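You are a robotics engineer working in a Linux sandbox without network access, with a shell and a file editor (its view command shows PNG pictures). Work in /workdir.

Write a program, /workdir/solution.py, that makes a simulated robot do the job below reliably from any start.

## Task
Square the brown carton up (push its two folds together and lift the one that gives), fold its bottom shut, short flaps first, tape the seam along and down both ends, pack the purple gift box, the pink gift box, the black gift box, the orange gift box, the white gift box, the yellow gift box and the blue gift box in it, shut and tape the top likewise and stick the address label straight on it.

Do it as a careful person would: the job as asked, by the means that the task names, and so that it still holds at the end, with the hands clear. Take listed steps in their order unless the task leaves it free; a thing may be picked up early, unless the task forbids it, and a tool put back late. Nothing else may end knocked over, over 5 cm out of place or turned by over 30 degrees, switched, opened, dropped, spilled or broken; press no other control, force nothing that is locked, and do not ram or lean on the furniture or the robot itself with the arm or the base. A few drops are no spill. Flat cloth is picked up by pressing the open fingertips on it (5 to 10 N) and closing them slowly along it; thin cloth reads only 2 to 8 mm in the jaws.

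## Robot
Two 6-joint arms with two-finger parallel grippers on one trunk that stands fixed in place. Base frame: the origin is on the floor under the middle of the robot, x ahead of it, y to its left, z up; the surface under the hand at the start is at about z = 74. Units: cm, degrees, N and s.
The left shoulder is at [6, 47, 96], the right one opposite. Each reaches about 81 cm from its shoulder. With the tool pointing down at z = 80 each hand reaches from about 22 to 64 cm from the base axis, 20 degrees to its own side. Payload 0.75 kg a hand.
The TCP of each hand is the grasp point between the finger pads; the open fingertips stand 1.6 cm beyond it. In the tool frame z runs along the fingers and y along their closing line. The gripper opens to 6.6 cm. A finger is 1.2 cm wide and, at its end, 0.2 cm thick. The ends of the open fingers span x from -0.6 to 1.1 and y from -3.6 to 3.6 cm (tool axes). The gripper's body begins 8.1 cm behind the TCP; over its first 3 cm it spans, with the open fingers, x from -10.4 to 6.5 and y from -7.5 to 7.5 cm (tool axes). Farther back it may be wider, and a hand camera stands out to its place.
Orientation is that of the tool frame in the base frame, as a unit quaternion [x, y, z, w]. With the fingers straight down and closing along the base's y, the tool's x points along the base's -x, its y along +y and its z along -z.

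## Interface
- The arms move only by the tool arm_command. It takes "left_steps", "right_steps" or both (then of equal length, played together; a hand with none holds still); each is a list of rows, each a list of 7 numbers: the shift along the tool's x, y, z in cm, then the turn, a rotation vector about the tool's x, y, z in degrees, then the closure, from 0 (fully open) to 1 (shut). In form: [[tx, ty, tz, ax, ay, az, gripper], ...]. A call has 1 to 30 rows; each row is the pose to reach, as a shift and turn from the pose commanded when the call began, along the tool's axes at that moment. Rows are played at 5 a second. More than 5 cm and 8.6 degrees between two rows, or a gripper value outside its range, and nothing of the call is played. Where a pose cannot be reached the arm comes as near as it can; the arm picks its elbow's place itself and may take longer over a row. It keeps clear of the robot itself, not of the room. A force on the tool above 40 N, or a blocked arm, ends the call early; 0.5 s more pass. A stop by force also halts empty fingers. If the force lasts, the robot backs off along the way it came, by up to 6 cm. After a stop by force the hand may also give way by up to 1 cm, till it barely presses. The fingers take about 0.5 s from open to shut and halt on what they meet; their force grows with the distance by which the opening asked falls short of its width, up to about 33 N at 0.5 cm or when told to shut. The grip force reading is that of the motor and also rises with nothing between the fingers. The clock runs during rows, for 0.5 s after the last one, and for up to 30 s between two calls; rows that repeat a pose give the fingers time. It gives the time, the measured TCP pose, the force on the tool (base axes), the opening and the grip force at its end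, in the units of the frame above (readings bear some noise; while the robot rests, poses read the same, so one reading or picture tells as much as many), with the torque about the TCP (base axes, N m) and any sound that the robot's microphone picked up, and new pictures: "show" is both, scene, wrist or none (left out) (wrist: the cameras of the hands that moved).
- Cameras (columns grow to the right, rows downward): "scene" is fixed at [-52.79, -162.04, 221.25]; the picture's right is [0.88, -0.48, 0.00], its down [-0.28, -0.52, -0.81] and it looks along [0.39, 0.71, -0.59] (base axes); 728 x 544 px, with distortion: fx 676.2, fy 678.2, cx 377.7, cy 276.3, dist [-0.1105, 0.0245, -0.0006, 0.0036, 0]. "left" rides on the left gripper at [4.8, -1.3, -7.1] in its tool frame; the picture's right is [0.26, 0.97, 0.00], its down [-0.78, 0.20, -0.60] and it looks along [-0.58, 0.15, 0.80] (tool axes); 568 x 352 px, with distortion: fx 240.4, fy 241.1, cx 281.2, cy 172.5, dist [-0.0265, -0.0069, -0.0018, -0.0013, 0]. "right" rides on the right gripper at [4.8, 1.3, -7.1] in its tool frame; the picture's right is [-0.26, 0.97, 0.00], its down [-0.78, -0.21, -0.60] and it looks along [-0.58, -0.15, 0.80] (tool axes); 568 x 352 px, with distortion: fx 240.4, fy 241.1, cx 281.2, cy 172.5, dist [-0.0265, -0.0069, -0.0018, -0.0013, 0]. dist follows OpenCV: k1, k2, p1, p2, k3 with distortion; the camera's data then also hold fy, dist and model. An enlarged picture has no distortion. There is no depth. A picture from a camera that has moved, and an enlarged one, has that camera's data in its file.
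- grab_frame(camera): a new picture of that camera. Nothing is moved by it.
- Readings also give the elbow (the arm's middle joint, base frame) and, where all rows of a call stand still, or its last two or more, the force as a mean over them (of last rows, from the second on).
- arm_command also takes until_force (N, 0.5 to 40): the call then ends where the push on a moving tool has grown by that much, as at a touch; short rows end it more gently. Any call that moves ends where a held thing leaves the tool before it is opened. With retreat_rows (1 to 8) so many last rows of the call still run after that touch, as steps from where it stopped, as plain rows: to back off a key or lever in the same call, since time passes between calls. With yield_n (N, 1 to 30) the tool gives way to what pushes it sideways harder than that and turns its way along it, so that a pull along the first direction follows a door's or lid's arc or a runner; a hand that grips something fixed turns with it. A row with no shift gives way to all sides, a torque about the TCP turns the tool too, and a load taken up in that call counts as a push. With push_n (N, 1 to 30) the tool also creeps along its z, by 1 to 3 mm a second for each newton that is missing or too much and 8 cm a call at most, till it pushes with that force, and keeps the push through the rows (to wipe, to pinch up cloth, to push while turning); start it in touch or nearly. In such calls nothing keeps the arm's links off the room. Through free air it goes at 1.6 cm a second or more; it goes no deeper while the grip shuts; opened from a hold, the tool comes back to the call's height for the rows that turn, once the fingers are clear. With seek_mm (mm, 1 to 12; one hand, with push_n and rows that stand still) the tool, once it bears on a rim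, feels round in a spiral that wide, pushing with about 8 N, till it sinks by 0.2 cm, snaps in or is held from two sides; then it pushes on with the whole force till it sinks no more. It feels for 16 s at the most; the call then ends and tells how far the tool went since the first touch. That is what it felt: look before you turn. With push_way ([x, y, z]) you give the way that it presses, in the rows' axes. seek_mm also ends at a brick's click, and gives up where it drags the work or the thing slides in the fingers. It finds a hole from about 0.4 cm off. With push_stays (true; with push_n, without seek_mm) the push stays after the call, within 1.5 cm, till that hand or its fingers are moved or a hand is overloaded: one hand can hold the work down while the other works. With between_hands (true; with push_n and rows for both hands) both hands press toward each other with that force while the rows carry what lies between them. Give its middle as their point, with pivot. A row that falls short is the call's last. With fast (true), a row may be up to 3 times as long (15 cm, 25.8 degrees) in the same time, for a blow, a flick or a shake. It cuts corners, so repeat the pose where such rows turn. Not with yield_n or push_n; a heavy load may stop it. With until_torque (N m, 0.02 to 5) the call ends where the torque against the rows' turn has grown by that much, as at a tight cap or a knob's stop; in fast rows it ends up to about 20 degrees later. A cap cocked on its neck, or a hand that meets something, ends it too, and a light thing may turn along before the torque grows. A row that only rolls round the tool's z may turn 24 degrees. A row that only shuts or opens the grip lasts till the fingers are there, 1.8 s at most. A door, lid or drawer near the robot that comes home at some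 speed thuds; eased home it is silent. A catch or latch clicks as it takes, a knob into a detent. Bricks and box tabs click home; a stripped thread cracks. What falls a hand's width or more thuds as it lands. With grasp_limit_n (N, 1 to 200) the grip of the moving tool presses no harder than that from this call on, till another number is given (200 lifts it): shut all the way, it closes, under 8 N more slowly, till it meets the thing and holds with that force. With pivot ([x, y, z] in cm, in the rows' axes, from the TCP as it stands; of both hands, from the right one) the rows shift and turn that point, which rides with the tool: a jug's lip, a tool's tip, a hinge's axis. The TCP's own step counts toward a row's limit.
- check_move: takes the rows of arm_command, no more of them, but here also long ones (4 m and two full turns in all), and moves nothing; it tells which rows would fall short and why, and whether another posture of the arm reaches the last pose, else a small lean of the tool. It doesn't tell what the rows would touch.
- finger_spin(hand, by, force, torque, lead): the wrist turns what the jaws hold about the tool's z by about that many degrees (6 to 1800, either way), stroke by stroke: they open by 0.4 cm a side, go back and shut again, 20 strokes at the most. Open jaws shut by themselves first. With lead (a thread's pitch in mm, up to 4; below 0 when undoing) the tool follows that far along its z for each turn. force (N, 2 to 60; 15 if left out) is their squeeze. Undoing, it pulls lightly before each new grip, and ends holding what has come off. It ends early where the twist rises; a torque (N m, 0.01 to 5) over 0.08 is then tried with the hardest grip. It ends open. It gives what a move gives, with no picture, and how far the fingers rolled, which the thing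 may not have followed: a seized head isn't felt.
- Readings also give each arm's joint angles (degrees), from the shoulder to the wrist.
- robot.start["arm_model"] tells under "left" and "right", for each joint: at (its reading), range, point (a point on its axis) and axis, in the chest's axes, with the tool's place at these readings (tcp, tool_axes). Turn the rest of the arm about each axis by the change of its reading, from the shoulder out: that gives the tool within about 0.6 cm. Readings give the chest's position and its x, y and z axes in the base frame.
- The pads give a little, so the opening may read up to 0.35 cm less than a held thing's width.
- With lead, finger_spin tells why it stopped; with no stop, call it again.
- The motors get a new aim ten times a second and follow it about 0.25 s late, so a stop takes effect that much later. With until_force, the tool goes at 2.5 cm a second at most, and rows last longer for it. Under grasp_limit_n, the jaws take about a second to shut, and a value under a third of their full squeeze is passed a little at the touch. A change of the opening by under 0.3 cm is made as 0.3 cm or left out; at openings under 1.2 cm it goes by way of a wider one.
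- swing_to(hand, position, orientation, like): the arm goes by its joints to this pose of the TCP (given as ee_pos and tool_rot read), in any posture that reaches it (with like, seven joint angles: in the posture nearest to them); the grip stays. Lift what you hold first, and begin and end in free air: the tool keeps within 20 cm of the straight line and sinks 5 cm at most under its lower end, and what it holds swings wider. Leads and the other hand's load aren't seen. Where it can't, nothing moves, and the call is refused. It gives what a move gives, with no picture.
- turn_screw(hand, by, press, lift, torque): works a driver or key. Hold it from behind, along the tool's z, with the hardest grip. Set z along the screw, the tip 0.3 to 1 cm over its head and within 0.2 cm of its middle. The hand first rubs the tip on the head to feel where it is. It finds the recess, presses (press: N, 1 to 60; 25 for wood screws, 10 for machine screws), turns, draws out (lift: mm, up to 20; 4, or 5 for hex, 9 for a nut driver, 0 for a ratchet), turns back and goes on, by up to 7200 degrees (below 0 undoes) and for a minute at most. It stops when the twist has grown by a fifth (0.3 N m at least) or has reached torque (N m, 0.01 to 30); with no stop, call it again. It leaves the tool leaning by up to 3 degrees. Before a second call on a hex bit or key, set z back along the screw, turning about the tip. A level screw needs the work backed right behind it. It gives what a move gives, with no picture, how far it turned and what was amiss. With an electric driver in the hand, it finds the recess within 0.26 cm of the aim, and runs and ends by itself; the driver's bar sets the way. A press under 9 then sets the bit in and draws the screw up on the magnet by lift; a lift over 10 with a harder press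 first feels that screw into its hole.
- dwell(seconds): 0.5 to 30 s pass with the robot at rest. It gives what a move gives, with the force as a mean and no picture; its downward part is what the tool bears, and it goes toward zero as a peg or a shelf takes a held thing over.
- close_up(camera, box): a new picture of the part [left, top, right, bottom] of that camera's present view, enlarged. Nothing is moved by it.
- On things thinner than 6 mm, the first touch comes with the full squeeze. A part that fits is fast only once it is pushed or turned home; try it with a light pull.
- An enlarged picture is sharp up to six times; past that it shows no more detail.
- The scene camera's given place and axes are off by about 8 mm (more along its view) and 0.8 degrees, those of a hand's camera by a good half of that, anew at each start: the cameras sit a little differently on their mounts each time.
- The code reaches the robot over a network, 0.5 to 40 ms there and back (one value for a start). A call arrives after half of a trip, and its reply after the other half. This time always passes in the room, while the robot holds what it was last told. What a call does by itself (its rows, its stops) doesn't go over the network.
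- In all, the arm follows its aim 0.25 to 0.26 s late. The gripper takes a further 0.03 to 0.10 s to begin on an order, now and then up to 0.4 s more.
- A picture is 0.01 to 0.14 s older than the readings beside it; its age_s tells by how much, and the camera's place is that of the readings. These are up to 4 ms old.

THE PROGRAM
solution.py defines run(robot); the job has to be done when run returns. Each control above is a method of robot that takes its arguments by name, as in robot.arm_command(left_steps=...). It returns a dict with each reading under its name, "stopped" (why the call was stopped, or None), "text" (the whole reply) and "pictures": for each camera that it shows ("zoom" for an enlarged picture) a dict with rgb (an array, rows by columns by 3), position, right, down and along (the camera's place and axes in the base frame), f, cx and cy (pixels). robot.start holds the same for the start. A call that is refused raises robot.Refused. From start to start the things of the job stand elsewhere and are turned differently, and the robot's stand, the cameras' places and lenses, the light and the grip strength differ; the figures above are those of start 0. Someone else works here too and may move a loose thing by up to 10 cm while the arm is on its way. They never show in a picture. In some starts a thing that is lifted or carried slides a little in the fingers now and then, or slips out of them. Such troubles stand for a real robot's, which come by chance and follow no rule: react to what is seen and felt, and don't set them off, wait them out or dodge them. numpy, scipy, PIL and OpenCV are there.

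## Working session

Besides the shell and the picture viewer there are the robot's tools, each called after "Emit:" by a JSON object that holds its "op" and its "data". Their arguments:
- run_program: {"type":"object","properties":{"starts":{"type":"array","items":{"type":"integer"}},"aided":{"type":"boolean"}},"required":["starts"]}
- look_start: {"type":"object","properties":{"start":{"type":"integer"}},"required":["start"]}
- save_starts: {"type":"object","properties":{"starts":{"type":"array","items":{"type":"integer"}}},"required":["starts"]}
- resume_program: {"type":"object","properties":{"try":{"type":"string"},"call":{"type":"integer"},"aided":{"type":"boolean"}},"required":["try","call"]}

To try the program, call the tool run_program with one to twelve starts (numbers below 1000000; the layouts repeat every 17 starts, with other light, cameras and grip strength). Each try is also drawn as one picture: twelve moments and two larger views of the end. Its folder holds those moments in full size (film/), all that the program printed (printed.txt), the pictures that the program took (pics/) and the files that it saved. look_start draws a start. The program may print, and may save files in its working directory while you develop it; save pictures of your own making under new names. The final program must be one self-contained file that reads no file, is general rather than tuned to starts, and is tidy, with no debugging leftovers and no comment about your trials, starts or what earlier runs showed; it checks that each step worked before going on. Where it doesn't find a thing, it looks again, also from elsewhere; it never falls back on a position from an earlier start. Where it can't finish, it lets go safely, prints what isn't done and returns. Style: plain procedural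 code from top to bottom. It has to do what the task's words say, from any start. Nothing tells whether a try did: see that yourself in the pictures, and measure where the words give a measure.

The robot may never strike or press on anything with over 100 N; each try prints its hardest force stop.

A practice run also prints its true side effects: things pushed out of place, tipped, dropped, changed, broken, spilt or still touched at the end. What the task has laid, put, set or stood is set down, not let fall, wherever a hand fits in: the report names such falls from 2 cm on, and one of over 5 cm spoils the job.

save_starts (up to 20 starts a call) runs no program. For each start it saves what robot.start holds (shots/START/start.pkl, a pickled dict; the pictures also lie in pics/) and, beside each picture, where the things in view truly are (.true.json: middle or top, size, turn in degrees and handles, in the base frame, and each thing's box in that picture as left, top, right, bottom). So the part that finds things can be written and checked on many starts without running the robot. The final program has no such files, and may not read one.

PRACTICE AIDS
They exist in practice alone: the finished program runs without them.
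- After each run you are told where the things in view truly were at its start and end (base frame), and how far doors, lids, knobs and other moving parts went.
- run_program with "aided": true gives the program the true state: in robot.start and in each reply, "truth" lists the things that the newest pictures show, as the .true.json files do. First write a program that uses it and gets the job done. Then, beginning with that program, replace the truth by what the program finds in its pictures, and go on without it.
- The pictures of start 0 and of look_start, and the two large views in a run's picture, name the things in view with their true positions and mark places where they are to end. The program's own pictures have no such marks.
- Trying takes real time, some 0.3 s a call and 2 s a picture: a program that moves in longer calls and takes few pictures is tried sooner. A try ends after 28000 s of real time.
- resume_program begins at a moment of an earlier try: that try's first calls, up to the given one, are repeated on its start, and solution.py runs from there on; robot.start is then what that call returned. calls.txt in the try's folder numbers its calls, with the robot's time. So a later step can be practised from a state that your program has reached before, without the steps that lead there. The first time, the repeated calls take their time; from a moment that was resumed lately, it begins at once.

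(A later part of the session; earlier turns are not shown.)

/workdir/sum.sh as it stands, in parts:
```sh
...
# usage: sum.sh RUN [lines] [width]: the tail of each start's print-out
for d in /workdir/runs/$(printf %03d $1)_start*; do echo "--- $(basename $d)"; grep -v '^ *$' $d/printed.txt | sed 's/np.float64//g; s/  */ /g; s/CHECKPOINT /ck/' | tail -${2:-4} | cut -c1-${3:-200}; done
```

Emit:
{"op": "run_program", "data": {"starts": [104,16,111,13,5,6], "aided": true}}

```text
start 104: the program ran to its end; ended at 446 s after 294 calls; force stops 2, the hardest at 54 N; side effects: none; picture: runs/120_start104/film.png
truly, at the start (base frame, cm): brown carton middle [35.0, 10.5, 74.2], turned -87.0 degrees; purple gift box middle [31.8, 29.1, 75.9], turned -179.0 degrees; brown carton inside top [30.6, 10.3, 82.8], turned -87.0 degrees; pink gift box middle [31.4, 37.2, 75.9], turned -99.0 degrees; black gift box middle [55.4, 19.5, 75.9], turned -118.0 degrees; orange gift box middle [27.0, 49.0, 75.9], turned -161.0 degrees; white gift box middle [31.1, -44.7, 75.9], turned 70.0 degrees; yellow gift box middle [57.7, -18.4, 75.9], turned -91.0 degrees; blue gift box middle [53.0, -41.2, 75.9], turned -175.0 degrees; address label middle [44.8, 34.6, 81.5], turned -102.0 degrees; brown carton back wall middle [35.8, -6.5, 75.2], turned to 178.0 degrees (shut 90.0, open 0.0); label feeder middle [47.4, 34.0, 77.7], turned -102.0 degrees; brown carton back bottom flap middle [26.5, -6.9, 75.2], turned to 0.0 degrees (shut 90.0, open 0.0); brown carton back top flap middle [45.2, -6.0, 75.2], turned to 0.0 degrees (shut 90.0, open 0.0); brown carton left wall middle [34.9, 14.0, 74.9], turned to 2.0 degrees (shut 90.0, open 0.0); brown carton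 left top flap middle [43.9, 14.4, 74.9], turned to 0.0 degrees (shut 90.0, open 0.0)
truly, at the end (base frame, cm): purple gift box middle [39.0, 48.1, 75.9], turned -179.0 degrees; brown carton inside top [33.4, 15.1, 82.8], turned -90.0 degrees; pink gift box middle [31.4, 37.2, 75.9], turned -99.0 degrees; black gift box middle [50.8, 50.1, 75.9], turned 4.0 degrees; orange gift box middle [27.0, 49.0, 75.9], turned -161.0 degrees; white gift box middle [31.1, -44.7, 75.9], turned 70.0 degrees; yellow gift box middle [42.9, -41.7, 75.9], turned -83.0 degrees; blue gift box middle [53.0, -41.2, 75.9], turned -175.0 degrees; address label middle [44.8, 34.6, 81.5], turned -102.0 degrees; red tape gun middle [45.8, -29.9, 76.9], turned 1.0 degrees; brown carton right wall middle [38.0, -5.4, 74.5], turned to 2.0 degrees (shut 90.0, open 0.0); brown carton right bottom flap middle [29.0, -5.4, 74.5], turned to 0.7 degrees (shut 90.0, open 0.0); brown carton back wall middle [38.0, -1.8, 75.2], turned to 178.0 degrees (shut 90.0, open 0.0); brown carton right top flap middle [47.0, -5.3, 74.5], turned to 0.7 degrees (shut 90.0, open 0.0); brown carton back bottom flap middle [28.6, -1.9, 75.2], turned to -0.7 degrees (shut 90.0, open 0.0); label feeder middle [47.4, 34.0, 77.7], turned -102.0 degrees
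truly, parts that move: brown carton back wall turns from 90 (shut) to 0 (open) degrees: 178 at the start, 81.2 to 178 on the way, 178 at the end; brown carton back bottom flap turns from 90 (shut) to 0 (open) degrees: 0 at the start, -1 to 0 on the way, -0.7 at the end; brown carton back top flap turns from 90 (shut) to 0 (open) degrees: 0 at the start, -0.4 to 0 on the way, -0.4 at the end; brown carton left wall turns from 90 (shut) to 0 (open) degrees: 2 at the start, 2 to 87.7 on the way, 2 at the end; brown carton left top flap turns from 90 (shut) to 0 (open) degrees: 0 at the start, 0 to 1.6 on the way, 0.2 at the end; brown carton front bottom flap turns from 90 (shut) to 0 (open) degrees: 0 at the start, 0 to 1 on the way, 0 at the end; brown carton front top flap turns from 90 (shut) to 0 (open) degrees: 0 at the start, 0 to 0.2 on the way, 0 at the end; brown carton left bottom flap turns from 90 (shut) to 0 (open) degrees: 0 at the start, 0 to 0.3 on the way, 0.3 at the end

start 16: the program ran to its end; ended at 267 s after 171 calls; force stops 3, the hardest at 42 N; side effects: none; picture: runs/120_start16/film.png
truly, at the start (base frame, cm): brown carton middle [41.7, 14.0, 74.2], turned -99.0 degrees; purple gift box middle [33.8, 35.4, 75.9], turned 133.0 degrees; brown carton inside top [37.3, 14.7, 82.8], turned -99.0 degrees; pink gift box middle [23.8, 7.2, 75.9], turned -96.0 degrees; black gift box middle [44.5, 51.4, 75.9], turned -22.0 degrees; orange gift box middle [29.4, 48.3, 75.9], turned -25.0 degrees; white gift box middle [72.1, -32.1, 75.9], turned 28.0 degrees; yellow gift box middle [51.0, -40.5, 75.9], turned 69.0 degrees; blue gift box middle [61.6, -37.9, 75.9], turned 155.0 degrees; address label middle [62.4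, 30.8, 81.5], turned -97.0 degrees; brown carton left bottom flap middle [33.4, 18.9, 74.9], turned to 0.0 degrees (shut 90.0, open 0.0); brown carton left wall middle [42.3, 17.5, 74.9], turned to 2.0 degrees (shut 90.0, open 0.0); brown carton front bottom flap middle [32.5, 15.5, 74.2], turned to 0.0 degrees (shut 90.0, open 0.0); brown carton back bottom flap middle [29.7, -1.2, 75.2], turned to 0.0 degrees (shut 90.0, open 0.0); brown carton right bottom flap middle [29.5, -4.8, 74.5], turned to -0.0 degrees (shut 90.0, open 0.0); brown carton back wall middle [39.0, -2.8, 75.2], turned to 178.0 degrees (shut 90.0, open 0.0)
truly, at the end (base frame, cm): brown carton middle [46.9, 23.4, 74.2], turned -108.0 degrees; purple gift box middle [33.8, 37.2, 75.9], turned 147.0 degrees; brown carton inside top [42.6, 24.7, 82.8], turned -108.0 degrees; pink gift box middle [51.3, 42.3, 75.9], turned 84.0 degrees; black gift box middle [44.5, 51.4, 75.9], turned -22.0 degrees; orange gift box middle [29.4, 48.3, 75.9], turned -25.0 degrees; white gift box middle [72.1, -32.1, 75.9], turned 28.0 degrees; yellow gift box middle [51.0, -40.5, 75.9], turned 69.0 degrees; blue gift box middle [61.6, -37.9, 75.9], turned 155.0 degrees; address label middle [66.9, 35.3, 81.5], turned -123.0 degrees; red tape gun middle [37.6, -24.3, 76.9], turned -1.0 degrees; brown carton left bottom flap middle [39.5, 29.7, 76.7], turned to 0.2 degrees (shut 90.0, open 0.0); brown carton back bottom flap middle [32.9, 10.6, 78.9], turned to 0.1 degrees (shut 90.0, open 0.0); brown carton left wall middle [48.0, 27.0, 76.7], turned to 14.7 degrees (shut 90.0, open 0.0); brown carton front bottom flap middle [37.9, 26.2, 74.2], turned to 0.4 degrees (shut 90.0, open 0.0); brown carton back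 wall middle [41.9, 7.7, 78.9], turned to 165.3 degrees (shut 90.0, open 0.0)
truly, parts that move: brown carton left bottom flap turns from 90 (shut) to 0 (open) degrees: 0 at the start, 0 to 1.7 on the way, 0.2 at the end; brown carton left wall turns from 90 (shut) to 0 (open) degrees: 2 at the start, 2 to 89.1 on the way, 14.7 at the end; brown carton front bottom flap turns from 90 (shut) to 0 (open) degrees: 0 at the start, 0 to 0.4 on the way, 0.4 at the end; brown carton back bottom flap turns from 90 (shut) to 0 (open) degrees: 0 at the start, 0 to 0.1 on the way, 0.1 at the end; brown carton right bottom flap turns from 90 (shut) to 0 (open) degrees: -0 at the start, -0.1 to -0 on the way, -0.1 at the end; brown carton back wall turns from 90 (shut) to 0 (open) degrees: 178 at the start, 90.9 to 178 on the way, 165.3 at the end; brown carton left top flap turns from 90 (shut) to 0 (open) degrees: 0 at the start, 0 to 0 on the way, 0 at the end; brown carton front top flap turns from 90 (shut) to 0 (open) degrees: 0 at the start, 0 to 0.4 on the way, 0.4 at the end

start 111: the program ran to its end; ended at 280 s after 179 calls; force stops 1, the hardest at 48 N; side effects: none; picture: runs/120_start111/film.png
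truly, at the start (base frame, cm): brown carton middle [31.7, 3.4, 74.2], turned -70.0 degrees; purple gift box middle [29.1, 25.8, 75.9], turned -6.0 degrees; brown carton inside top [27.5, 1.9, 82.8], turned -70.0 degrees; pink gift box middle [25.9, 41.0, 75.9], turned -132.0 degrees; black gift box middle [37.9, 23.2, 75.9], turned -122.0 degrees; orange gift box middle [35.5, 36.3, 75.9], turned 116.0 degrees; white gift box middle [36.6, -48.9, 75.9], turned -130.0 degrees; yellow gift box middle [48.9, -55.7, 75.9], turned 14.0 degrees; blue gift box middle [27.2, -50.7, 75.9], turned 168.0 degrees; address label middle [49.3, 25.2, 81.5], turned -53.0 degrees; brown carton left wall middle [30.5, 6.7, 74.9], turned to 2.0 degrees (shut 90.0, open 0.0); brown carton left top flap middle [38.9, 9.8, 74.9], turned to 0.0 degrees (shut 90.0, open 0.0); brown carton back bottom flap middle [28.7, -15.8, 75.2], turned to 0.0 degrees (shut 90.0, open 0.0); brown carton back wall middle [37.5, -12.6, 75.2], turned to 178.0 degrees (shut 90.0, open 0.0); brown carton front top flap middle [40.5, 6.6, 74.2], turned to 0.0 degrees (shut 90.0, open 0.0); brown carton left bottom flap middle [22.0, 3.6, 74.9], turned to 0.0 degrees (shut 90.0, open 0.0)
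truly, at the end (base frame, cm): brown carton middle [36.3, -2.0, 74.2], turned -78.0 degrees; purple gift box middle [45.8, 42.5, 75.9], turned -98.0 degrees; pink gift box middle [25.9, 41.0, 75.9], turned -132.0 degrees; black gift box middle [33.8, 50.3, 75.9], turned -173.0 degrees; orange gift box middle [35.5, 36.3, 75.9], turned 116.0 degrees; white gift box middle [36.6, -48.9, 75.9], turned -130.0 degrees; yellow gift box middle [48.9, -55.7, 75.9], turned 14.0 degrees; blue gift box middle [27.2, -50.7, 75.9], turned 168.0 degrees; address label middle [49.3, 25.2, 81.5], turned -53.0 degrees; brown carton back bottom flap middle [26.9, -3.0, 91.6], turned to -0.8 degrees (shut 90.0, open 0.0); brown carton back wall middle [36.1, -1.0, 91.5], turned to 86.3 degrees (shut 90.0, open 0.0); brown carton left bottom flap middle [24.8, 8.5, 82.8], turned to 0.2 degrees (shut 90.0, open 0.0); brown carton right bottom flap middle [30.0, -15.3, 82.8], turned to 1.1 degrees (shut 90.0, open 0.0); brown carton left wall middle [33.6, 10.4, 82.8], turned to 93.7 degrees (shut 90.0, open 0.0); brown carton back top flap middle [45.2, 1.1, 91.5], turned to -0.1 degrees (shut 90.0, open 0.0); brown carton right wall middle [38.8, -13.4, 82.9], turned to 93.7 degrees (shut 90.0, open 0.0)
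truly, parts that move: brown carton left wall turns from 90 (shut) to 0 (open) degrees: 2 at the start, 2 to 113.9 on the way, 93.7 at the end; brown carton left top flap turns from 90 (shut) to 0 (open) degrees: 0 at the start, 0 to 0.2 on the way, 0.2 at the end; brown carton back bottom flap turns from 90 (shut) to 0 (open) degrees: 0 at the start, -0.8 to 0 on the way, -0.8 at the end; brown carton back wall turns from 90 (shut) to 0 (open) degrees: 178 at the start, 45 to 178 on the way, 86.3 at the end; brown carton front top flap turns from 90 (shut) to 0 (open) degrees: 0 at the start, 0 to 0 on the way, 0 at the end; brown carton left bottom flap turns from 90 (shut) to 0 (open) degrees: 0 at the start, 0 to 0.2 on the way, 0.2 at the end; brown carton back top flap turns from 90 (shut) to 0 (open) degrees: 0 at the start, -0.1 to 0 on the way, -0.1 at the end; brown carton front bottom flap turns from 90 (shut) to 0 (open) degrees: 0 at the start, 0 to 0.5 on the way, 0.5 at the end

start 13: the program ran to its end; ended at 310 s after 204 calls; force stops 1, the hardest at 49 N; side effects: none; picture: runs/120_start13/film.png
truly, at the start (base frame, cm): brown carton middle [35.3, 12.4, 74.2], turned -95.0 degrees; purple gift box middle [32.6, 39.8, 75.9], turned -39.0 degrees; brown carton inside top [30.8, 12.8, 82.8], turned -95.0 degrees; pink gift box middle [49.6, 48.6, 75.9], turned 112.0 degrees; black gift box middle [41.4, 31.1, 75.9], turned -146.0 degrees; orange gift box middle [26.4, 31.0, 75.9], turned -63.0 degrees; white gift box middle [37.0, -37.5, 75.9], turned 162.0 degrees; yellow gift box middle [53.9, -1.4, 75.9], turned -42.0 degrees; blue gift box middle [61.2, -40.1, 75.9], turned -97.0 degrees; address label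 middle [54.3, 33.0, 81.5], turned -81.0 degrees; brown carton back wall middle [33.9, -4.5, 75.2], turned to 178.0 degrees (shut 90.0, open 0.0); brown carton back top flap middle [43.3, -5.3, 75.2], turned to 0.0 degrees (shut 90.0, open 0.0); brown carton back bottom flap middle [24.6, -3.7, 75.2], turned to 0.0 degrees (shut 90.0, open 0.0); label feeder middle [56.8, 33.4, 77.7], turned -81.0 degrees; brown carton left wall middle [35.6, 15.9, 74.9], turned to 2.0 degrees (shut 90.0, open 0.0); red tape gun middle [39.9, -24.3, 76.9], turned -6.0 degrees
truly, at the end (base frame, cm): purple gift box middle [32.3, 44.9, 75.9], turned -42.0 degrees; brown carton inside top [32.5, 29.5, 82.8], turned -91.0 degrees; pink gift box middle [49.6, 48.6, 75.9], turned 112.0 degrees; black gift box middle [37.8, 49.8, 75.9], turned -175.0 degrees; orange gift box middle [25.5, 44.0, 75.9], turned -91.0 degrees; white gift box middle [37.0, -37.5, 75.9], turned 162.0 degrees; yellow gift box middle [47.6, -42.2, 75.9], turned -83.0 degrees; blue gift box middle [61.2, -40.1, 75.9], turned -97.0 degrees; address label middle [54.3, 33.0, 81.7], turned -81.0 degrees; brown carton left bottom flap middle [28.1, 34.3, 78.7], turned to 0.3 degrees (shut 90.0, open 0.0); brown carton left wall middle [37.1, 34.1, 78.7], turned to 29.2 degrees (shut 90.0, open 0.0); brown carton left top flap middle [46.1, 33.9, 78.7], turned to 0.1 degrees (shut 90.0, open 0.0); brown carton front bottom flap middle [27.6, 29.6, 74.2], turned to 0.3 degrees (shut 90.0, open 0.0); brown carton front top flap middle [46.4, 29.2, 74.2], turned to 0.7 degrees (shut 90.0, open 0.0); label feeder middle [56.8, 33.4, 77.7], turned -81.0 degrees; brown carton back bottom flap middle [27.3, 14.8, 82.8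], turned to -0.0 degrees (shut 90.0, open 0.0)
truly, parts that move: brown carton back wall turns from 90 (shut) to 0 (open) degrees: 178 at the start, 90.7 to 178 on the way, 150.8 at the end; brown carton back top flap turns from 90 (shut) to 0 (open) degrees: 0 at the start, -0.4 to 0 on the way, -0.3 at the end; brown carton back bottom flap turns from 90 (shut) to 0 (open) degrees: 0 at the start, -0.1 to 0 on the way, -0 at the end; brown carton left wall turns from 90 (shut) to 0 (open) degrees: 2 at the start, 2 to 89.3 on the way, 29.2 at the end; brown carton front top flap turns from 90 (shut) to 0 (open) degrees: 0 at the start, 0 to 0.7 on the way, 0.7 at the end; brown carton left top flap turns from 90 (shut) to 0 (open) degrees: 0 at the start, 0 to 0.1 on the way, 0.1 at the end; brown carton left bottom flap turns from 90 (shut) to 0 (open) degrees: 0 at the start, 0 to 0.3 on the way, 0.3 at the end; brown carton front bottom flap turns from 90 (shut) to 0 (open) degrees: 0 at the start, 0 to 0.3 on the way, 0.3 at the end

start 5: the program ran to its end; ended at 331 s after 206 calls; force stops 2, the hardest at 53 N; side effects: none; picture: runs/120_start5/film.png
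truly, at the start (base frame, cm): purple gift box middle [26.6, 20.2, 75.9], turned -87.0 degrees; brown carton inside top [35.2, 2.5, 82.8], turned -90.0 degrees; pink gift box middle [24.4, 28.7, 75.9], turned 148.0 degrees; black gift box middle [58.2, 0.0, 75.9], turned -158.0 degrees; orange gift box middle [38.0, 39.8, 75.9], turned -177.0 degrees; white gift box middle [43.0, -51.0, 75.9], turned -14.0 degrees; yellow gift box middle [32.4, -56.6, 75.9], turned 162.0 degrees; blue gift box middle [55.4, -55.3, 75.9], turned 118.0 degrees; address label middle [51.2, 26.0, 81.5], turned -90.0 degrees; brown carton left bottom flap middle [30.7, 6.0, 74.9], turned to 0.0 degrees (shut 90.0, open 0.0); brown carton left wall middle [39.7, 6.0, 74.9], turned to 2.0 degrees (shut 90.0, open 0.0); brown carton front bottom flap middle [30.3, 2.5, 74.2], turned to 0.0 degrees (shut 90.0, open 0.0); brown carton left top flap middle [48.7, 6.0, 74.9], turned to 0.0 degrees (shut 90.0, open 0.0); brown carton front top flap middle [49.1, 2.5, 74.2], turned to 0.0 degrees (shut 90.0, open 0.0); brown carton back bottom flap middle [30.3, -14.5, 75.2], turned to 0.0 degrees (shut 90.0, open 0.0); brown carton back wall middle [39.7, -14.5, 75.2], turned to 178.0 degrees (shut 90.0, open 0.0)
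truly, at the end (base frame, cm): brown carton middle [40.9, -4.8, 74.2], turned -88.0 degrees; purple gift box middle [26.6, 20.2, 75.9], turned -87.0 degrees; pink gift box middle [24.4, 28.7, 75.9], turned 148.0 degrees; black gift box middle [51.3, 42.3, 75.9], turned 174.0 degrees; orange gift box middle [38.0, 39.8, 75.9], turned -177.0 degrees; white gift box middle [43.0, -51.0, 75.9], turned -14.0 degrees; yellow gift box middle [32.4, -56.6, 75.9], turned 162.0 degrees; blue gift box middle [55.4, -55.3, 75.9], turned 118.0 degrees; address label middle [51.2, 26.0, 81.5], turned -90.0 degrees; brown carton back bottom flap middle [31.5, -3.9, 91.6], turned to -0.8 degrees (shut 90.0, open 0.0); brown carton back wall middle [40.9, -3.7, 91.5], turned to 86.3 degrees (shut 90.0, open 0.0); brown carton left bottom flap middle [31.5, 7.7, 82.8], turned to 0.2 degrees (shut 90.0, open 0.0); brown carton right bottom flap middle [32.2, -16.6, 82.8], turned to 0.9 degrees (shut 90.0, open 0.0); brown carton left wall middle [40.5, 8.0, 82.8], turned to 93.7 degrees (shut 90.0, open 0.0); brown carton right wall middle [41.2, -16.4, 82.9], turned to 93.7 degrees (shut 90.0, open 0.0); brown carton back top flap middle [50.2, -3.4, 91.5], turned to -0.0 degrees (shut 90.0, open 0.0)
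truly, parts that move: brown carton left bottom flap turns from 90 (shut) to 0 (open) degrees: 0 at the start, 0 to 0.2 on the way, 0.2 at the end; brown carton left wall turns from 90 (shut) to 0 (open) degrees: 2 at the start, 2 to 114.2 on the way, 93.7 at the end; brown carton front bottom flap turns from 90 (shut) to 0 (open) degrees: 0 at the start, 0 to 0.9 on the way, 0.9 at the end; brown carton left top flap turns from 90 (shut) to 0 (open) degrees: 0 at the start, 0 to 0.3 on the way, 0.3 at the end; brown carton front top flap turns from 90 (shut) to 0 (open) degrees: 0 at the start, 0 to 0.1 on the way, 0.1 at the end; brown carton back bottom flap turns from 90 (shut) to 0 (open) degrees: 0 at the start, -0.9 to 0 on the way, -0.8 at the end; brown carton back wall turns from 90 (shut) to 0 (open) degrees: 178 at the start, 45 to 178 on the way, 86.3 at the end; brown carton back top flap turns from 90 (shut) to 0 (open) degrees: 0 at the start, 0 to 0 on the way, -0 at the end

start 6: the program ran to its end; ended at 183 s after 108 calls; force stops 0; side effects: none; picture: runs/120_start6/film.png
truly, at the start (base frame, cm): purple gift box middle [32.7, 23.0, 75.9], turned -93.0 degrees; pink gift box middle [33.0, 36.4, 75.9], turned -125.0 degrees; black gift box middle [45.3, 20.3, 75.9], turned -109.0 degrees; orange gift box middle [41.0, 36.2, 75.9], turned 102.0 degrees; white gift box middle [66.3, -52.6, 75.9], turned 94.0 degrees; yellow gift box middle [50.9, -59.0, 75.9], turned -167.0 degrees; blue gift box middle [47.9, -50.2, 75.9], turned 120.0 degrees; address label middle [56.2, 26.0, 81.5], turned -90.0 degrees; brown carton left bottom flap middle [35.7, 6.0, 74.9], turned to 0.0 degrees (shut 90.0, open 0.0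); brown carton right wall middle [44.7, -18.0, 74.5], turned to 2.0 degrees (shut 90.0, open 0.0); brown carton back wall middle [44.7, -14.5, 75.2], turned to 178.0 degrees (shut 90.0, open 0.0); brown carton right bottom flap middle [35.7, -18.0, 74.5], turned to -0.0 degrees (shut 90.0, open 0.0); brown carton front bottom flap middle [35.3, 2.5, 74.2], turned to 0.0 degrees (shut 90.0, open 0.0); brown carton back bottom flap middle [35.3, -14.5, 75.2], turned to 0.0 degrees (shut 90.0, open 0.0); red tape gun middle [45.6, -37.6, 76.9], turned 2.0 degrees; brown carton left wall middle [44.7, 6.0, 74.9], turned to 2.0 degrees (shut 90.0, open 0.0)
truly, at the end (base frame, cm): brown carton middle [45.2, -2.9, 74.2], turned -90.0 degrees; purple gift box middle [32.7, 23.0, 75.9], turned -93.0 degrees; pink gift box middle [33.0, 36.4, 75.9], turned -125.0 degrees; orange gift box middle [41.0, 36.2, 75.9], turned 102.0 degrees; white gift box middle [66.3, -52.6, 75.9], turned 94.0 degrees; yellow gift box middle [50.9, -59.0, 75.9], turned -167.0 degrees; blue gift box middle [47.9, -50.2, 75.9], turned 120.0 degrees; address label middle [56.2, 26.0, 81.5], turned -90.0 degrees; brown carton back bottom flap middle [35.8, -1.8, 91.5], turned to 0.0 degrees (shut 90.0, open 0.0); brown carton back wall middle [45.2, -1.8, 91.5], turned to 86.4 degrees (shut 90.0, open 0.0); brown carton left bottom flap middle [36.2, 9.8, 82.8], turned to 1.0 degrees (shut 90.0, open 0.0); brown carton right bottom flap middle [36.2, -14.5, 82.8], turned to 0.2 degrees (shut 90.0, open 0.0); brown carton left wall middle [45.2, 9.8, 82.8], turned to 93.6 degrees (shut 90.0, open 0.0); brown carton right wall middle [45.2, -14.5, 82.9], turned to 93.6 degrees (shut 90.0, open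 0.0); brown carton back top flap middle [54.6, -1.8, 91.5], turned to 0.0 degrees (shut 90.0, open 0.0); brown carton left top flap middle [54.2, 9.9, 82.8], turned to 0.0 degrees (shut 90.0, open 0.0)
truly, parts that move: brown carton left bottom flap turns from 90 (shut) to 0 (open) degrees: 0 at the start, -0.1 to 1 on the way, 1 at the end; brown carton right wall turns from 90 (shut) to 0 (open) degrees: 2 at the start, 2 to 135 on the way, 93.6 at the end; brown carton back wall turns from 90 (shut) to 0 (open) degrees: 178 at the start, 45 to 178 on the way, 86.4 at the end; brown carton right bottom flap turns from 90 (shut) to 0 (open) degrees: -0 at the start, -0 to 0.2 on the way, 0.2 at the end; brown carton front bottom flap turns from 90 (shut) to 0 (open) degrees: 0 at the start, 0 to 1 on the way, 1 at the end; brown carton back bottom flap turns from 90 (shut) to 0 (open) degrees: 0 at the start, 0 to 0 on the way, 0 at the end; brown carton left wall turns from 90 (shut) to 0 (open) degrees: 2 at the start, 2 to 106.3 on the way, 93.6 at the end; brown carton right top flap turns from 90 (shut) to 0 (open) degrees: -0 at the start, -0 to 0.1 on the way, 0.1 at the end
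```

```bash
cd /workdir; for d in runs/120_start*; do echo "--- $d"; grep -v '^ *$' $d/printed.txt | sed -n '/== 0/,$p' | grep -v 'changed by as much' | sed 's/np.float64//g; s/array//g; s/  */ /g' | cut -c1-170; done
```

```text
--- runs/120_start104
== 0 lay_ready t=160 CHECKPOINT 104
stopped: stopped in row 4 (right hand): the force on the tool passed its limit at 54 N (the readings are from after the stop); the commanded pose is now the measured one
up C (([-1.2, -0.5, 0.3]), 4, 1) [('left', 50)] lagR [ 0.1 0.1 -0. ] F [ 4. -1. 0.] z 15.8
slid C (([ 5.7, -0.5, 0.7]), 4, 2) [('left', 51)] lagR [ 0.1 0.2 -0.1] F [-1. 6. 1.] z 15.8
alone C (([ 0.2, -1.7, 0.2]), 4, 0) [('right', 12)] lagR [ 0.2 0.1 -0.2] F [1. 0. 2.] z 12.8
mid C (([ 0.2, -1.7, 0.2]), 4, 0) [('back', 168)] lagR [ 0. -0.2 0. ] F [ 5. -4. 2.] z 11.6
arc C (([ 0.2, -1.7, 0.2]), 4, 0) [('back', 168)] lagR [-0.1 0. 0.1] F [ 4. -4. 2.] z 7.7
down C (([ 0.2, -1.7, 0.2]), 4, 0) [('back', 176)] lagR [ 0. -0.1 0. ] F [-0. 0. 3.] z 4.7
off C (([ 0.2, -1.7, 0.2]), 4, 0) [('right', 3)] lagR [-0. -0. -0.1] F [-1. -0. -4.] z 21.5
inspect [ 35.7 10. -83.9 86.5 6.6 1.4 0.5 -1.6] [(0.57), (0.57), (0.2), (0.69)]
stopped: stopped in row 5 (right hand): the force on the tool passed its limit at 44 N (the readings are from after the stop); the commanded pose is now the measured one
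up C (([-1.3, -0.6, 0.3]), 4, 1) [('left', 53)] lagR [ 0.3 0.2 -0. ] F [2. 3. 1.] z 16.4
slid C (([ 5.7, -0.9, 0.7]), 5, 3) [('left', 55)] lagR [ 0.3 0.2 -0.1] F [-1. 7. -1.] z 16.4
alone C (([-1.2, 2. , 0.2]), 2, 0) [('right', 11)] lagR [ 0.1 0. -0. ] F [-0. 1. 3.] z 13.9
mid C (([-1.2, 2. , 0.2]), 2, 0) [('back', 169)] lagR [0.2 0.2 0. ] F [ 5. -5. 2.] z 12.7
arc C (([-1.2, 2. , 0.2]), 2, 0) [('back', 169)] lagR [0.1 0.1 0.2] F [ 5. -5. 2.] z 8.9
down C (([-1.2, 2. , 0.2]), 2, 0) [('back', 172)] lagR [-0. -0.1 -0.1] F [ 0. -0. 2.] z 5.9
off C (([-1.2, 2. , 0.2]), 2, 0) [('right', 7)] lagR [-0. 0.1 -0.1] F [-1. 0. -4.] z 22.7
inspect [ 38.9 11.1 -81.7 82.7 9.4 5.6 1.1 -0.8] [(0.66), (0.24), (0.31), (0.62)]
up C (([-1.5, -0.7, 0.4]), 1, 1) [('left', 87)] lagR [0.3 0.8 1.2] F [ 7. -4. 8.] z 16.2
slid C (([ 5.8, -0.9, 0.2]), 0, 0) [('left', 88)] lagR [0.2 0.7 1.2] F [0. 7. 6.] z 16.2
alone C (([ 5.8, -0.9, 0.2]), 0, 0) [('right', 88)] lagR [0.3 0.7 1.2] F [-0. 6. 5.] z 16.2
mid C (([-4.3, -0.6, 0.2]), -7, 0) [('right', 75)] lagR [-0.2 0.5 1.8] F [11. -8. 12.] z 15.0
arc C (([-4.3, -0.6, 0.2]), -7, 0) [('right', 98)] lagR [-1. 1.2 5.8] F [ 7. -7. 26.] z 11.2
down C (([-4.3, -0.6, 0.2]), -7, 0) [('right', 98)] lagR [-1. 1.2 5.8] F [ 7. -7. 26.] z 11.2
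off C (([-4.3, -0.6, 0.2]), -8, 0) [('back', 138)] lagR [-0.4 0. -0. ] F [-3. 5. -1.] z 25.0
inspect [ 37.7 9.3 -90.1 31.2 15.7 -0.6 -0.7 8.1] [(0.3), (0.47), (0.38), (0.27)]
up C (([-5.9, 0.2, 0.2]), 0, 0) [('left', 2)] lagR [0.1 0. 0.1] F [ 6. -4. -1.] z 16.7
slid C (([-5.9, 0.2, 0.2]), 0, 0) [('left', 2)] lagR [-0. -0. -0.2] F [-6. 5. -1.] z 16.7
alone C (([-5.9, 0.2, 0.2]), 0, 0) [('right', 2)] lagR [-0. 0.1 0.1] F [-1. -0. 2.] z 13.7
mid C (([-5.9, 0.2, 0.2]), 0, 0) [('back', 178)] lagR [-0.1 -0. 0.1] F [ 5. -5. -1.] z 12.5
arc C (([-5.9, 0.2, 0.2]), 0, 0) [('back', 178)] lagR [0.1 0.1 0.1] F [ 6. -4. 2.] z 8.6
down C (([-5.9, 0.2, 0.2]), 0, 0) [('back', 178)] lagR [ 0.2 -0.1 -0.1] F [1. 0. 3.] z 5.6
off C (([-5.9, 0.2, 0.2]), 0, 0) [('right', 2)] lagR [-0.3 0.2 -0.1] F [-5. 5. -2.] z 22.4
inspect [ 38.9 11.5 -90.5 85.5 9.3 -2. -2.1 5.6] [(0.34), (0.26), (0.31), (0.38)]
inspect [ 38.9 15. -90.1 85.6 11.5 -1.9 -2.2 4.8] [(0.21), (0.24), (0.36), (0.67)]
TROUBLE 287 the left hand cannot get there ['whole', 'square', 'set_out', 'choose']
CHECKPOINT 287
--- runs/120_start111
== 0 lay_ready t=146 CHECKPOINT 92
stopped: stopped in row 5 (right hand): the force on the tool passed its limit at 48 N (the readings are from after the stop); the commanded pose is now the measured one
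up C (([-1.3, 1.2, 0.3]), 2, 1) [('left', 50)] lagR [ 0.1 -0. -0.1] F [ 1. -0. -1.] z 16.1
slid C (([5.4, 1.2, 0.7]), 2, 2) [('left', 50)] lagR [ 0.2 0.1 -0.1] F [-0. 7. -2.] z 16.1
alone C (([0.5, 0.4, 0.2]), 2, 0) [('back', 168)] lagR [ 0.2 0.1 -0.1] F [ 0. -1. 1.] z 13.1
mid C (([0.5, 0.4, 0.2]), 2, 0) [('back', 168)] lagR [ 0.2 -0.1 -0.1] F [ 3. -5. 1.] z 11.9
arc C (([0.5, 0.4, 0.2]), 2, 0) [('back', 168)] lagR [ 0.1 -0. 0.1] F [ 4. -5. 1.] z 8.1
down C (([0.5, 0.4, 0.2]), 2, 0) [('back', 176)] lagR [-0. -0. -0.] F [-0. 0. 2.] z 5.1
off C (([0.5, 0.4, 0.2]), 2, 0) [('back', 176)] lagR [ 0.1 -0. -0.2] F [-1. -1. -4.] z 21.9
inspect [ 34.5 2.4 -78.7 86. -3.5 -0.2 -0.9 1. ] [(0.28), (0.67), (0.3), (0.61)]
up C (([-1.6, 1. , 0.4]), 1, 1) [('left', 87)] lagR [0.4 0.7 1. ] F [10. -5. 10.] z 16.5
slid C (([5.4, 0.8, 0.2]), 0, 0) [('left', 87)] lagR [0.2 0.5 0.9] F [2. 6. 5.] z 16.5
alone C (([5.5, 0.9, 0.2]), 0, 0) [('back', 93)] lagR [0.1 0.5 1.4] F [ 4. -1. 19.] z 16.0
mid C (([5.3, 0.8, 0.2]), 0, 0) [('right', 118)] lagR [-0.2 0.2 0.8] F [ 3. -4. 5.] z 14.8
arc C (([3.9, 1.3, 0.2]), 1, 0) [('right', 135)] lagR [-0. 0.5 1.6] F [11. -8. 17.] z 11.0
down C (([3.9, 1.3, 0.2]), 1, 0) [('right', 135)] lagR [-0. 0.5 1.6] F [11. -8. 17.] z 11.0
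off C (([4.7, 0.9, 0.2]), 1, 0) [('right', 94)] lagR [-0.1 -0. -0.2] F [-0. 1. -3.] z 24.8
inspect [ 36. -2.5 -78.1 -4. 0.1 -1.1 -0.7 1.5] [(0.66), (0.51), (0.17), (0.38)]
== 1 square t=280 CHECKPOINT 179
ALL DONE
--- runs/120_start13
== 0 lay_ready t=142 CHECKPOINT 91
stopped: stopped in row 4 (right hand): the force on the tool passed its limit at 49 N (the readings are from after the stop); the commanded pose is now the measured one
up C (([-1.1, 1. , 0.3]), 4, 1) [('left', 46)] lagR [ 0.3 0.3 -0.1] F [4. 1. 4.] z 15.2
slid C (([6. , 0.5, 0.7]), 4, 3) [('left', 49)] lagR [0.3 0.2 0.1] F [-1. 5. 2.] z 15.2
alone C (([1.2, 1.4, 0.2]), 4, 0) [('back', 172)] lagR [ 0.3 0. -0.1] F [ 1. -2. 2.] z 12.2
mid C (([1.2, 1.4, 0.2]), 4, 0) [('back', 172)] lagR [ 0.2 0. -0. ] F [ 5. -3. 1.] z 11.0
arc C (([1.2, 1.4, 0.2]), 4, 0) [('back', 172)] lagR [ 0.1 -0. -0.1] F [ 7. -4. 2.] z 7.2
down C (([1.2, 1.4, 0.6]), 4, 2) [('back', 178)] lagR [-0. 0. 0.] F [-1. 2. 3.] z 4.2
off C (([1.4, 1.7, 0.2]), 2, 0) [('back', 178)] lagR [-0. -0. 0.] F [-5. 4. -1.] z 21.0
inspect [ 36.9 11. -92.8 86.8 0.6 2.7 -0.6 -0.1] [(0.37), (0.63), (0.66), (0.67)]
up C None [('left', 86)] lagR [0. 0.6 1.1] F [ 9. -4. 7.] z 16.6
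slid C None [('left', 89)] lagR [-0.1 0.5 1.2] F [-1. 4. 8.] z 16.6
alone C (([-2. , 0.3, 0.6]), -1, 2) [('right', 56)] lagR [-0. 0.2 1.1] F [-1. 2. 1.] z 16.6
mid C (([-8.1, 0.5, 0.2]), -1, 0) [('back', 123)] lagR [ 0.2 -0.1 -0.2] F [ 7. -5. -1.] z 15.4
arc C (([-16.2, -0.7, 0.2]), 2, 0) [('back', 140)] lagR [0.1 0.1 0.1] F [ 9. -5. 1.] z 11.6
down C (([-18.3, -0.8, 0.2]), 2, 0) [('back', 152)] lagR [ 0. -0. 0.1] F [-1. 1. 3.] z 8.6
off C (([-18.3, -0.8, 0.2]), 2, 0) [('back', 151)] lagR [-0.2 0.2 -0.1] F [-6. 6. 1.] z 25.4
inspect [ 36.6 14.1 -90.2 18.5 7.5 2.4 1.5 1.4] [(0.18), (0.27), (0.27), (0.27)]
inspect [ 42.1 -3.7 -89.7 91.1 2.2 2.1 -1.5 0.9] [(0.13), (0.12), (0.14), (0.3)]
inspect [ 37. 28.9 -91.5 56.5 0.5 0.6 2.9 4.1] [(0.18), (0.15), (0.58), (0.19)]
TROUBLE 197 the right hand cannot get there ['whole', 'square', 'set_out', 'choose']
CHECKPOINT 197
--- runs/120_start16
== 0 lay_ready t=122 CHECKPOINT 66
up C (([-1.5, 0.3, 0.4]), 0, 1) [('left', 88)] lagR [0.1 0.6 1. ] F [14. -2. 6.] z 16.5
slid C (([5.5, 0.1, 0.7]), 0, 2) [('left', 89)] lagR [-0.1 0.3 1.2] F [-2. 3. 6.] z 16.5
alone C (([-3.2, 0.8, 0.2]), -3, 0) [('back', 151)] lagR [0. 0.2 1. ] F [-2. 2. 2.] z 16.5
mid C (([-3.2, 0.8, 0.2]), -3, 0) [('back', 151)] lagR [-0. -0.1 -0.1] F [ 9. -3. -1.] z 15.3
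arc C (([-3.2, 0.8, 0.2]), -3, 0) [('back', 153)] lagR [ 0.1 -0.1 -0.2] F [10. -4. 0.] z 11.5
down C (([-3.3, 0.8, 0.2]), -3, 0) [('back', 163)] lagR [-0.1 -0.2 0.1] F [-2. 1. 2.] z 8.5
off C (([-3.3, 0.8, 0.2]), -3, 0) [('back', 165)] lagR [-0.1 -0.1 -0.1] F [-8. 3. 1.] z 25.3
inspect [ 42.6 12.9 -105. 61.3 7.9 1.9 4.1 4.2] [(0.34), (0.23), (0.29), (0.28)]
inspect [ 44. 16.4 -103.9 73.6 0.1 -0. 0.5 2.8] [(0.68), (0.55), (0.27), (0.59)]
stopped: stopped in row 12 (right hand): the force on the tool passed its limit at 42 N (the readings are from after the stop); the commanded pose is now the measured one
up C (([-2. , -0.3, 0.3]), 1, 1) [('right', 30)] lagR [ 0.2 0.1 -0. ] F [2. 0. 3.] z 10.8
slid C (([ 5. , -0.1, 0.8]), 1, 3) [('right', 33)] lagR [ 0.2 0.1 -0. ] F [-1. 4. 1.] z 10.8
alone C (([ 3.7, -0.3, 0.2]), 1, 0) [('right', 18)] lagR [ 0.5 -0.1 -0.5] F [ 4. -2. 2.] z 7.8
mid C (([-2.5, 0.7, 0.2]), -2, 0) [('right', 21)] lagR [ 0.1 -0. -0.1] F [ 6. -2. 1.] z 6.6
arc C (([-7.2, 1.1, 0.2]), -4, 0) [('right', 8)] lagR [ 0.4 -0.2 0.1] F [24. -9. 12.] z 2.8
stopped: stopped in row 1 (right hand): the force on the tool passed its limit at 40 N (the readings are from after the stop); the commanded pose is now the measured one
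down C (([-7.4, 1. , 0.2]), -4, 0) [('right', 8)] lagR [-0.1 0. 1.4] F [26. -8. 26.] z 1.4
149 dwell stopped stopped (right hand): the force on the tool passed its limit at 40 N (the readings are from after the stop); the commanded pose is now the measured one
off C (([-7.4, 1.1, 0.2]), -4, 0) [('left', 15)] lagR [-0. -0. 1.8] F [-5. 3. -1.] z 16.6
inspect [ 42.3 14.4 -108.5 44.5 -1.1 -1.3 1.9 9.3] [(0.24), (0.27), (0.3), (0.25)]
inspect [ 47.5 23. -108.1 74.6 -2.7 -3. 0.3 6.5] [(0.23), (0.17), (0.27), (0.65)]
TROUBLE 164 the left hand cannot get there ['whole', 'square', 'set_out', 'choose']
CHECKPOINT 164
--- runs/120_start5
== 0 lay_ready t=123 CHECKPOINT 70
stopped: stopped in row 4 (right hand): the force on the tool passed its limit at 53 N (the readings are from after the stop); the commanded pose is now the measured one
up C (([-1.3, 0.4, 0.3]), 2, 1) [('left', 49)] lagR [ 0.1 0.1 -0. ] F [4. 0. 1.] z 16.0
slid C (([5.7, 0.5, 0.7]), 2, 3) [('left', 51)] lagR [ 0.2 0.1 -0.1] F [-1. 6. -1.] z 16.0
alone C (([ 1. , -0.7, 0.2]), 2, 0) [('right', 11)] lagR [0.2 0.1 0. ] F [ 0. -0. 2.] z 13.0
mid C (([ 1. , -0.7, 0.2]), 2, 0) [('back', 169)] lagR [-0. -0.1 0.1] F [ 4. -5. 0.] z 11.8
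arc C (([ 1. , -0.7, 0.2]), 2, 0) [('back', 169)] lagR [ 0.1 -0.1 0. ] F [ 4. -4. 2.] z 8.0
down C (([ 1. , -0.7, 0.2]), 2, 0) [('back', 177)] lagR [ 0.1 -0.1 -0.1] F [1. 1. 2.] z 5.0
off C (([ 1. , -0.7, 0.2]), 2, 0) [('right', 2)] lagR [-0.1 0.1 -0.1] F [-1. -1. -4.] z 21.8
inspect [ 40.4 1.4 -88.9 86.2 -1.5 -0.1 0.1 2.7] [(0.34), (0.69), (0.36), (0.7)]
stopped: stopped in row 4 (right hand): the force on the tool passed its limit at 42 N (the readings are from after the stop); the commanded pose is now the measured one
up C (([-1.5, 0.4, 0.3]), 2, 1) [('left', 46)] lagR [ 0.2 0.1 -0. ] F [4. 0. 1.] z 15.3
slid C (([5.6, 0.3, 0.6]), 2, 2) [('left', 48)] lagR [ 0.3 0.2 -0.1] F [-0. 4. -1.] z 15.3
alone C (([ 0.9, -0.4, 0.2]), 1, 0) [('back', 171)] lagR [ 0.1 0. -0. ] F [1. 0. 2.] z 12.3
mid C (([ 0.9, -0.4, 0.2]), 1, 0) [('back', 171)] lagR [ 0.1 -0.1 0. ] F [ 4. -5. 0.] z 11.1
arc C (([ 0.9, -0.4, 0.2]), 1, 0) [('back', 171)] lagR [ 0.1 -0.1 0.1] F [ 4. -4. 3.] z 7.3
down C (([ 0.9, -0.4, 0.6]), 1, 2) [('back', 178)] lagR [-0. 0.1 0.1] F [ 1. -0. 7.] z 4.3
off C (([ 1. , -0.1, 0.2]), 0, 0) [('back', 178)] lagR [-0. -0.1 -0.2] F [-0. -1. -4.] z 21.1
inspect [ 41.1 0.4 -89.7 86.6 -2.1 -1.3 -0.6 2.8] [(0.65), (0.3), (0.37), (0.67)]
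up C (([-1. , -0.1, 0.4]), 1, 1) [('left', 88)] lagR [0.3 0.8 1.2] F [10. -3. 12.] z 16.7
slid C (([ 5.7, -0.2, 0.2]), 1, 0) [('left', 88)] lagR [-0. 0.7 1.1] F [1. 4. 6.] z 16.7
alone C (([ 5.8, -0.2, 0.2]), 1, 0) [('right', 89)] lagR [-0.2 0.7 1.5] F [ 4. 1. 20.] z 16.2
mid C (([ 5.7, -0.3, 0.2]), 1, 1) [('right', 119)] lagR [-0.3 0.1 0.7] F [ 2. -3. 5.] z 15.0
arc C (([4.1, 0.2, 0.2]), 1, 0) [('right', 135)] lagR [-0.2 0.6 1.9] F [10. -5. 17.] z 11.1
down C (([4. , 0.3, 0.2]), 1, 0) [('right', 135)] lagR [-0.2 0.6 1.9] F [10. -5. 17.] z 11.1
off C (([ 5.2, -0.2, 0.2]), 2, 0) [('right', 94)] lagR [-0. -0.1 -0.2] F [ 0. 0. -3.] z 24.9
inspect [ 41.5 -4.9 -88.6 -3.8 0.4 -1.8 1.6 3. ] [(0.67), (0.49), (0.14), (0.58)]
== 1 square t=330 CHECKPOINT 206
ALL DONE
--- runs/120_start6
== 0 lay_ready t=119 CHECKPOINT 66
up C (([-1.7, 1.7, 0.4]), -1, 1) [('left', 86)] lagR [0.3 0.7 0.8] F [ 8. -6. 6.] z 16.6
slid C (([5.2, 1.4, 0.6]), -1, 2) [('left', 88)] lagR [0. 0.5 1. ] F [-0. 5. 8.] z 16.6
alone C (([5.2, 1.4, 0.2]), -1, 0) [('right', 86)] lagR [-0. 0.6 1.2] F [ 4. -2. 13.] z 16.1
mid C (([2.3, 1.5, 0.2]), -2, 1) [('right', 106)] lagR [-0.8 0.4 1.8] F [ 2. -2. 12.] z 14.9
arc C (([3.8, 1.3, 0.2]), -1, 0) [('right', 135)] lagR [-0.2 0.3 1.4] F [10. -6. 13.] z 11.1
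down C (([3.7, 1.4, 0.2]), -1, 0) [('right', 135)] lagR [-0.2 0.3 1.4] F [10. -6. 13.] z 11.1
off C (([5. , 0.9, 0.2]), 0, 0) [('right', 94)] lagR [-0.1 -0.1 -0.2] F [-1. 1. -3.] z 24.9
inspect [ 44.8 -3.3 -90.4 -3.4 0.6 1.7 0.1 1.3] [(0.71), (0.46), (0.22), (0.22)]
== 1 square t=183 CHECKPOINT 108
ALL DONE
```

```bash
cd /workdir; cp src/setup.py w/setup_vblock.py; cp w/setup_before_vblock.py src/setup.py; grep -h "^inspect" runs/109_start*/printed.txt runs/113_start*/printed.txt | sed 's/np.float64//g' | python3 -c "
import sys,re
v=[max(map(float,re.findall(r'\(([\d.]+)\)',l))) for l in sys.stdin]
import numpy as np; print(len(v), np.sort(v))"; grep -h "^glance" runs/109_start*/printed.txt runs/113_start*/printed.txt | awk '{print $NF}' | sort -n | head -30 | tr '\n' ' '; grep -n "inspect(" src/*.py | grep -v "def inspect"
```

```text
138 [0.21 0.23 0.26 0.34 0.4  0.48 0.49 0.5  0.51 0.51 0.52 0.52 0.52 0.53
 0.53 0.55 0.56 0.56 0.56 0.57 0.57 0.57 0.58 0.59 0.6  0.6  0.6  0.6
 0.6  0.6  0.6  0.61 0.61 0.61 0.61 0.62 0.62 0.62 0.62 0.62 0.62 0.63
 0.63 0.63 0.63 0.63 0.64 0.64 0.64 0.64 0.64 0.64 0.65 0.65 0.65 0.65
 0.65 0.65 0.65 0.65 0.65 0.66 0.66 0.66 0.66 0.66 0.67 0.67 0.67 0.67
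 0.67 0.67 0.68 0.68 0.68 0.68 0.68 0.68 0.68 0.69 0.69 0.69 0.69 0.69
 0.69 0.69 0.7  0.7  0.7  0.7  0.7  0.7  0.7  0.7  0.7  0.71 0.71 0.71
 0.71 0.71 0.71 0.71 0.71 0.71 0.71 0.71 0.72 0.72 0.72 0.72 0.72 0.72
 0.72 0.72 0.72 0.73 0.73 0.73 0.74 0.74 0.74 0.75 0.75 0.76 0.76 0.76
 0.76 0.76 0.76 0.76 0.76 0.77 0.77 0.77 0.77 0.77 0.77 0.79]
0.39 0.43 0.48 0.52 0.54 0.55 0.56 0.57 0.57 0.58 0.58 0.59 0.6 0.61 0.61 0.61 0.62 0.62 0.62 0.62 0.62 0.62 0.63 0.63 0.63 0.64 0.64 0.64 0.64 0.64 src/carton.py:112:    return inspect(**unsure)
src/flaps.py:42:        inspect(lefthand=(0, 110), righthand=(0, 110))
src/flaps.py:118:        inspect(6.0, near=(-70, 60), lefthand=(20, 110), righthand=(20, 110))
src/label.py:94:    views = inspect()
src/pack.py:29:    inspect(near=(-70, 10), far=(-70, 10))
src/pack.py:91:    inspect()
src/setup.py:160:        inspect(7.0, [dict(CARTON, numbers=numbers) for numbers in varied(CARTON["numbers"], 3, (20, 40, 88))], shear=(-20, 88))
src/setup.py:198:        inspect(4.0, [before])
src/setup.py:222:        inspect(4.0)
src/setup.py:254:        inspect(4.0, [before])
src/tape.py:262:    views = inspect()
```

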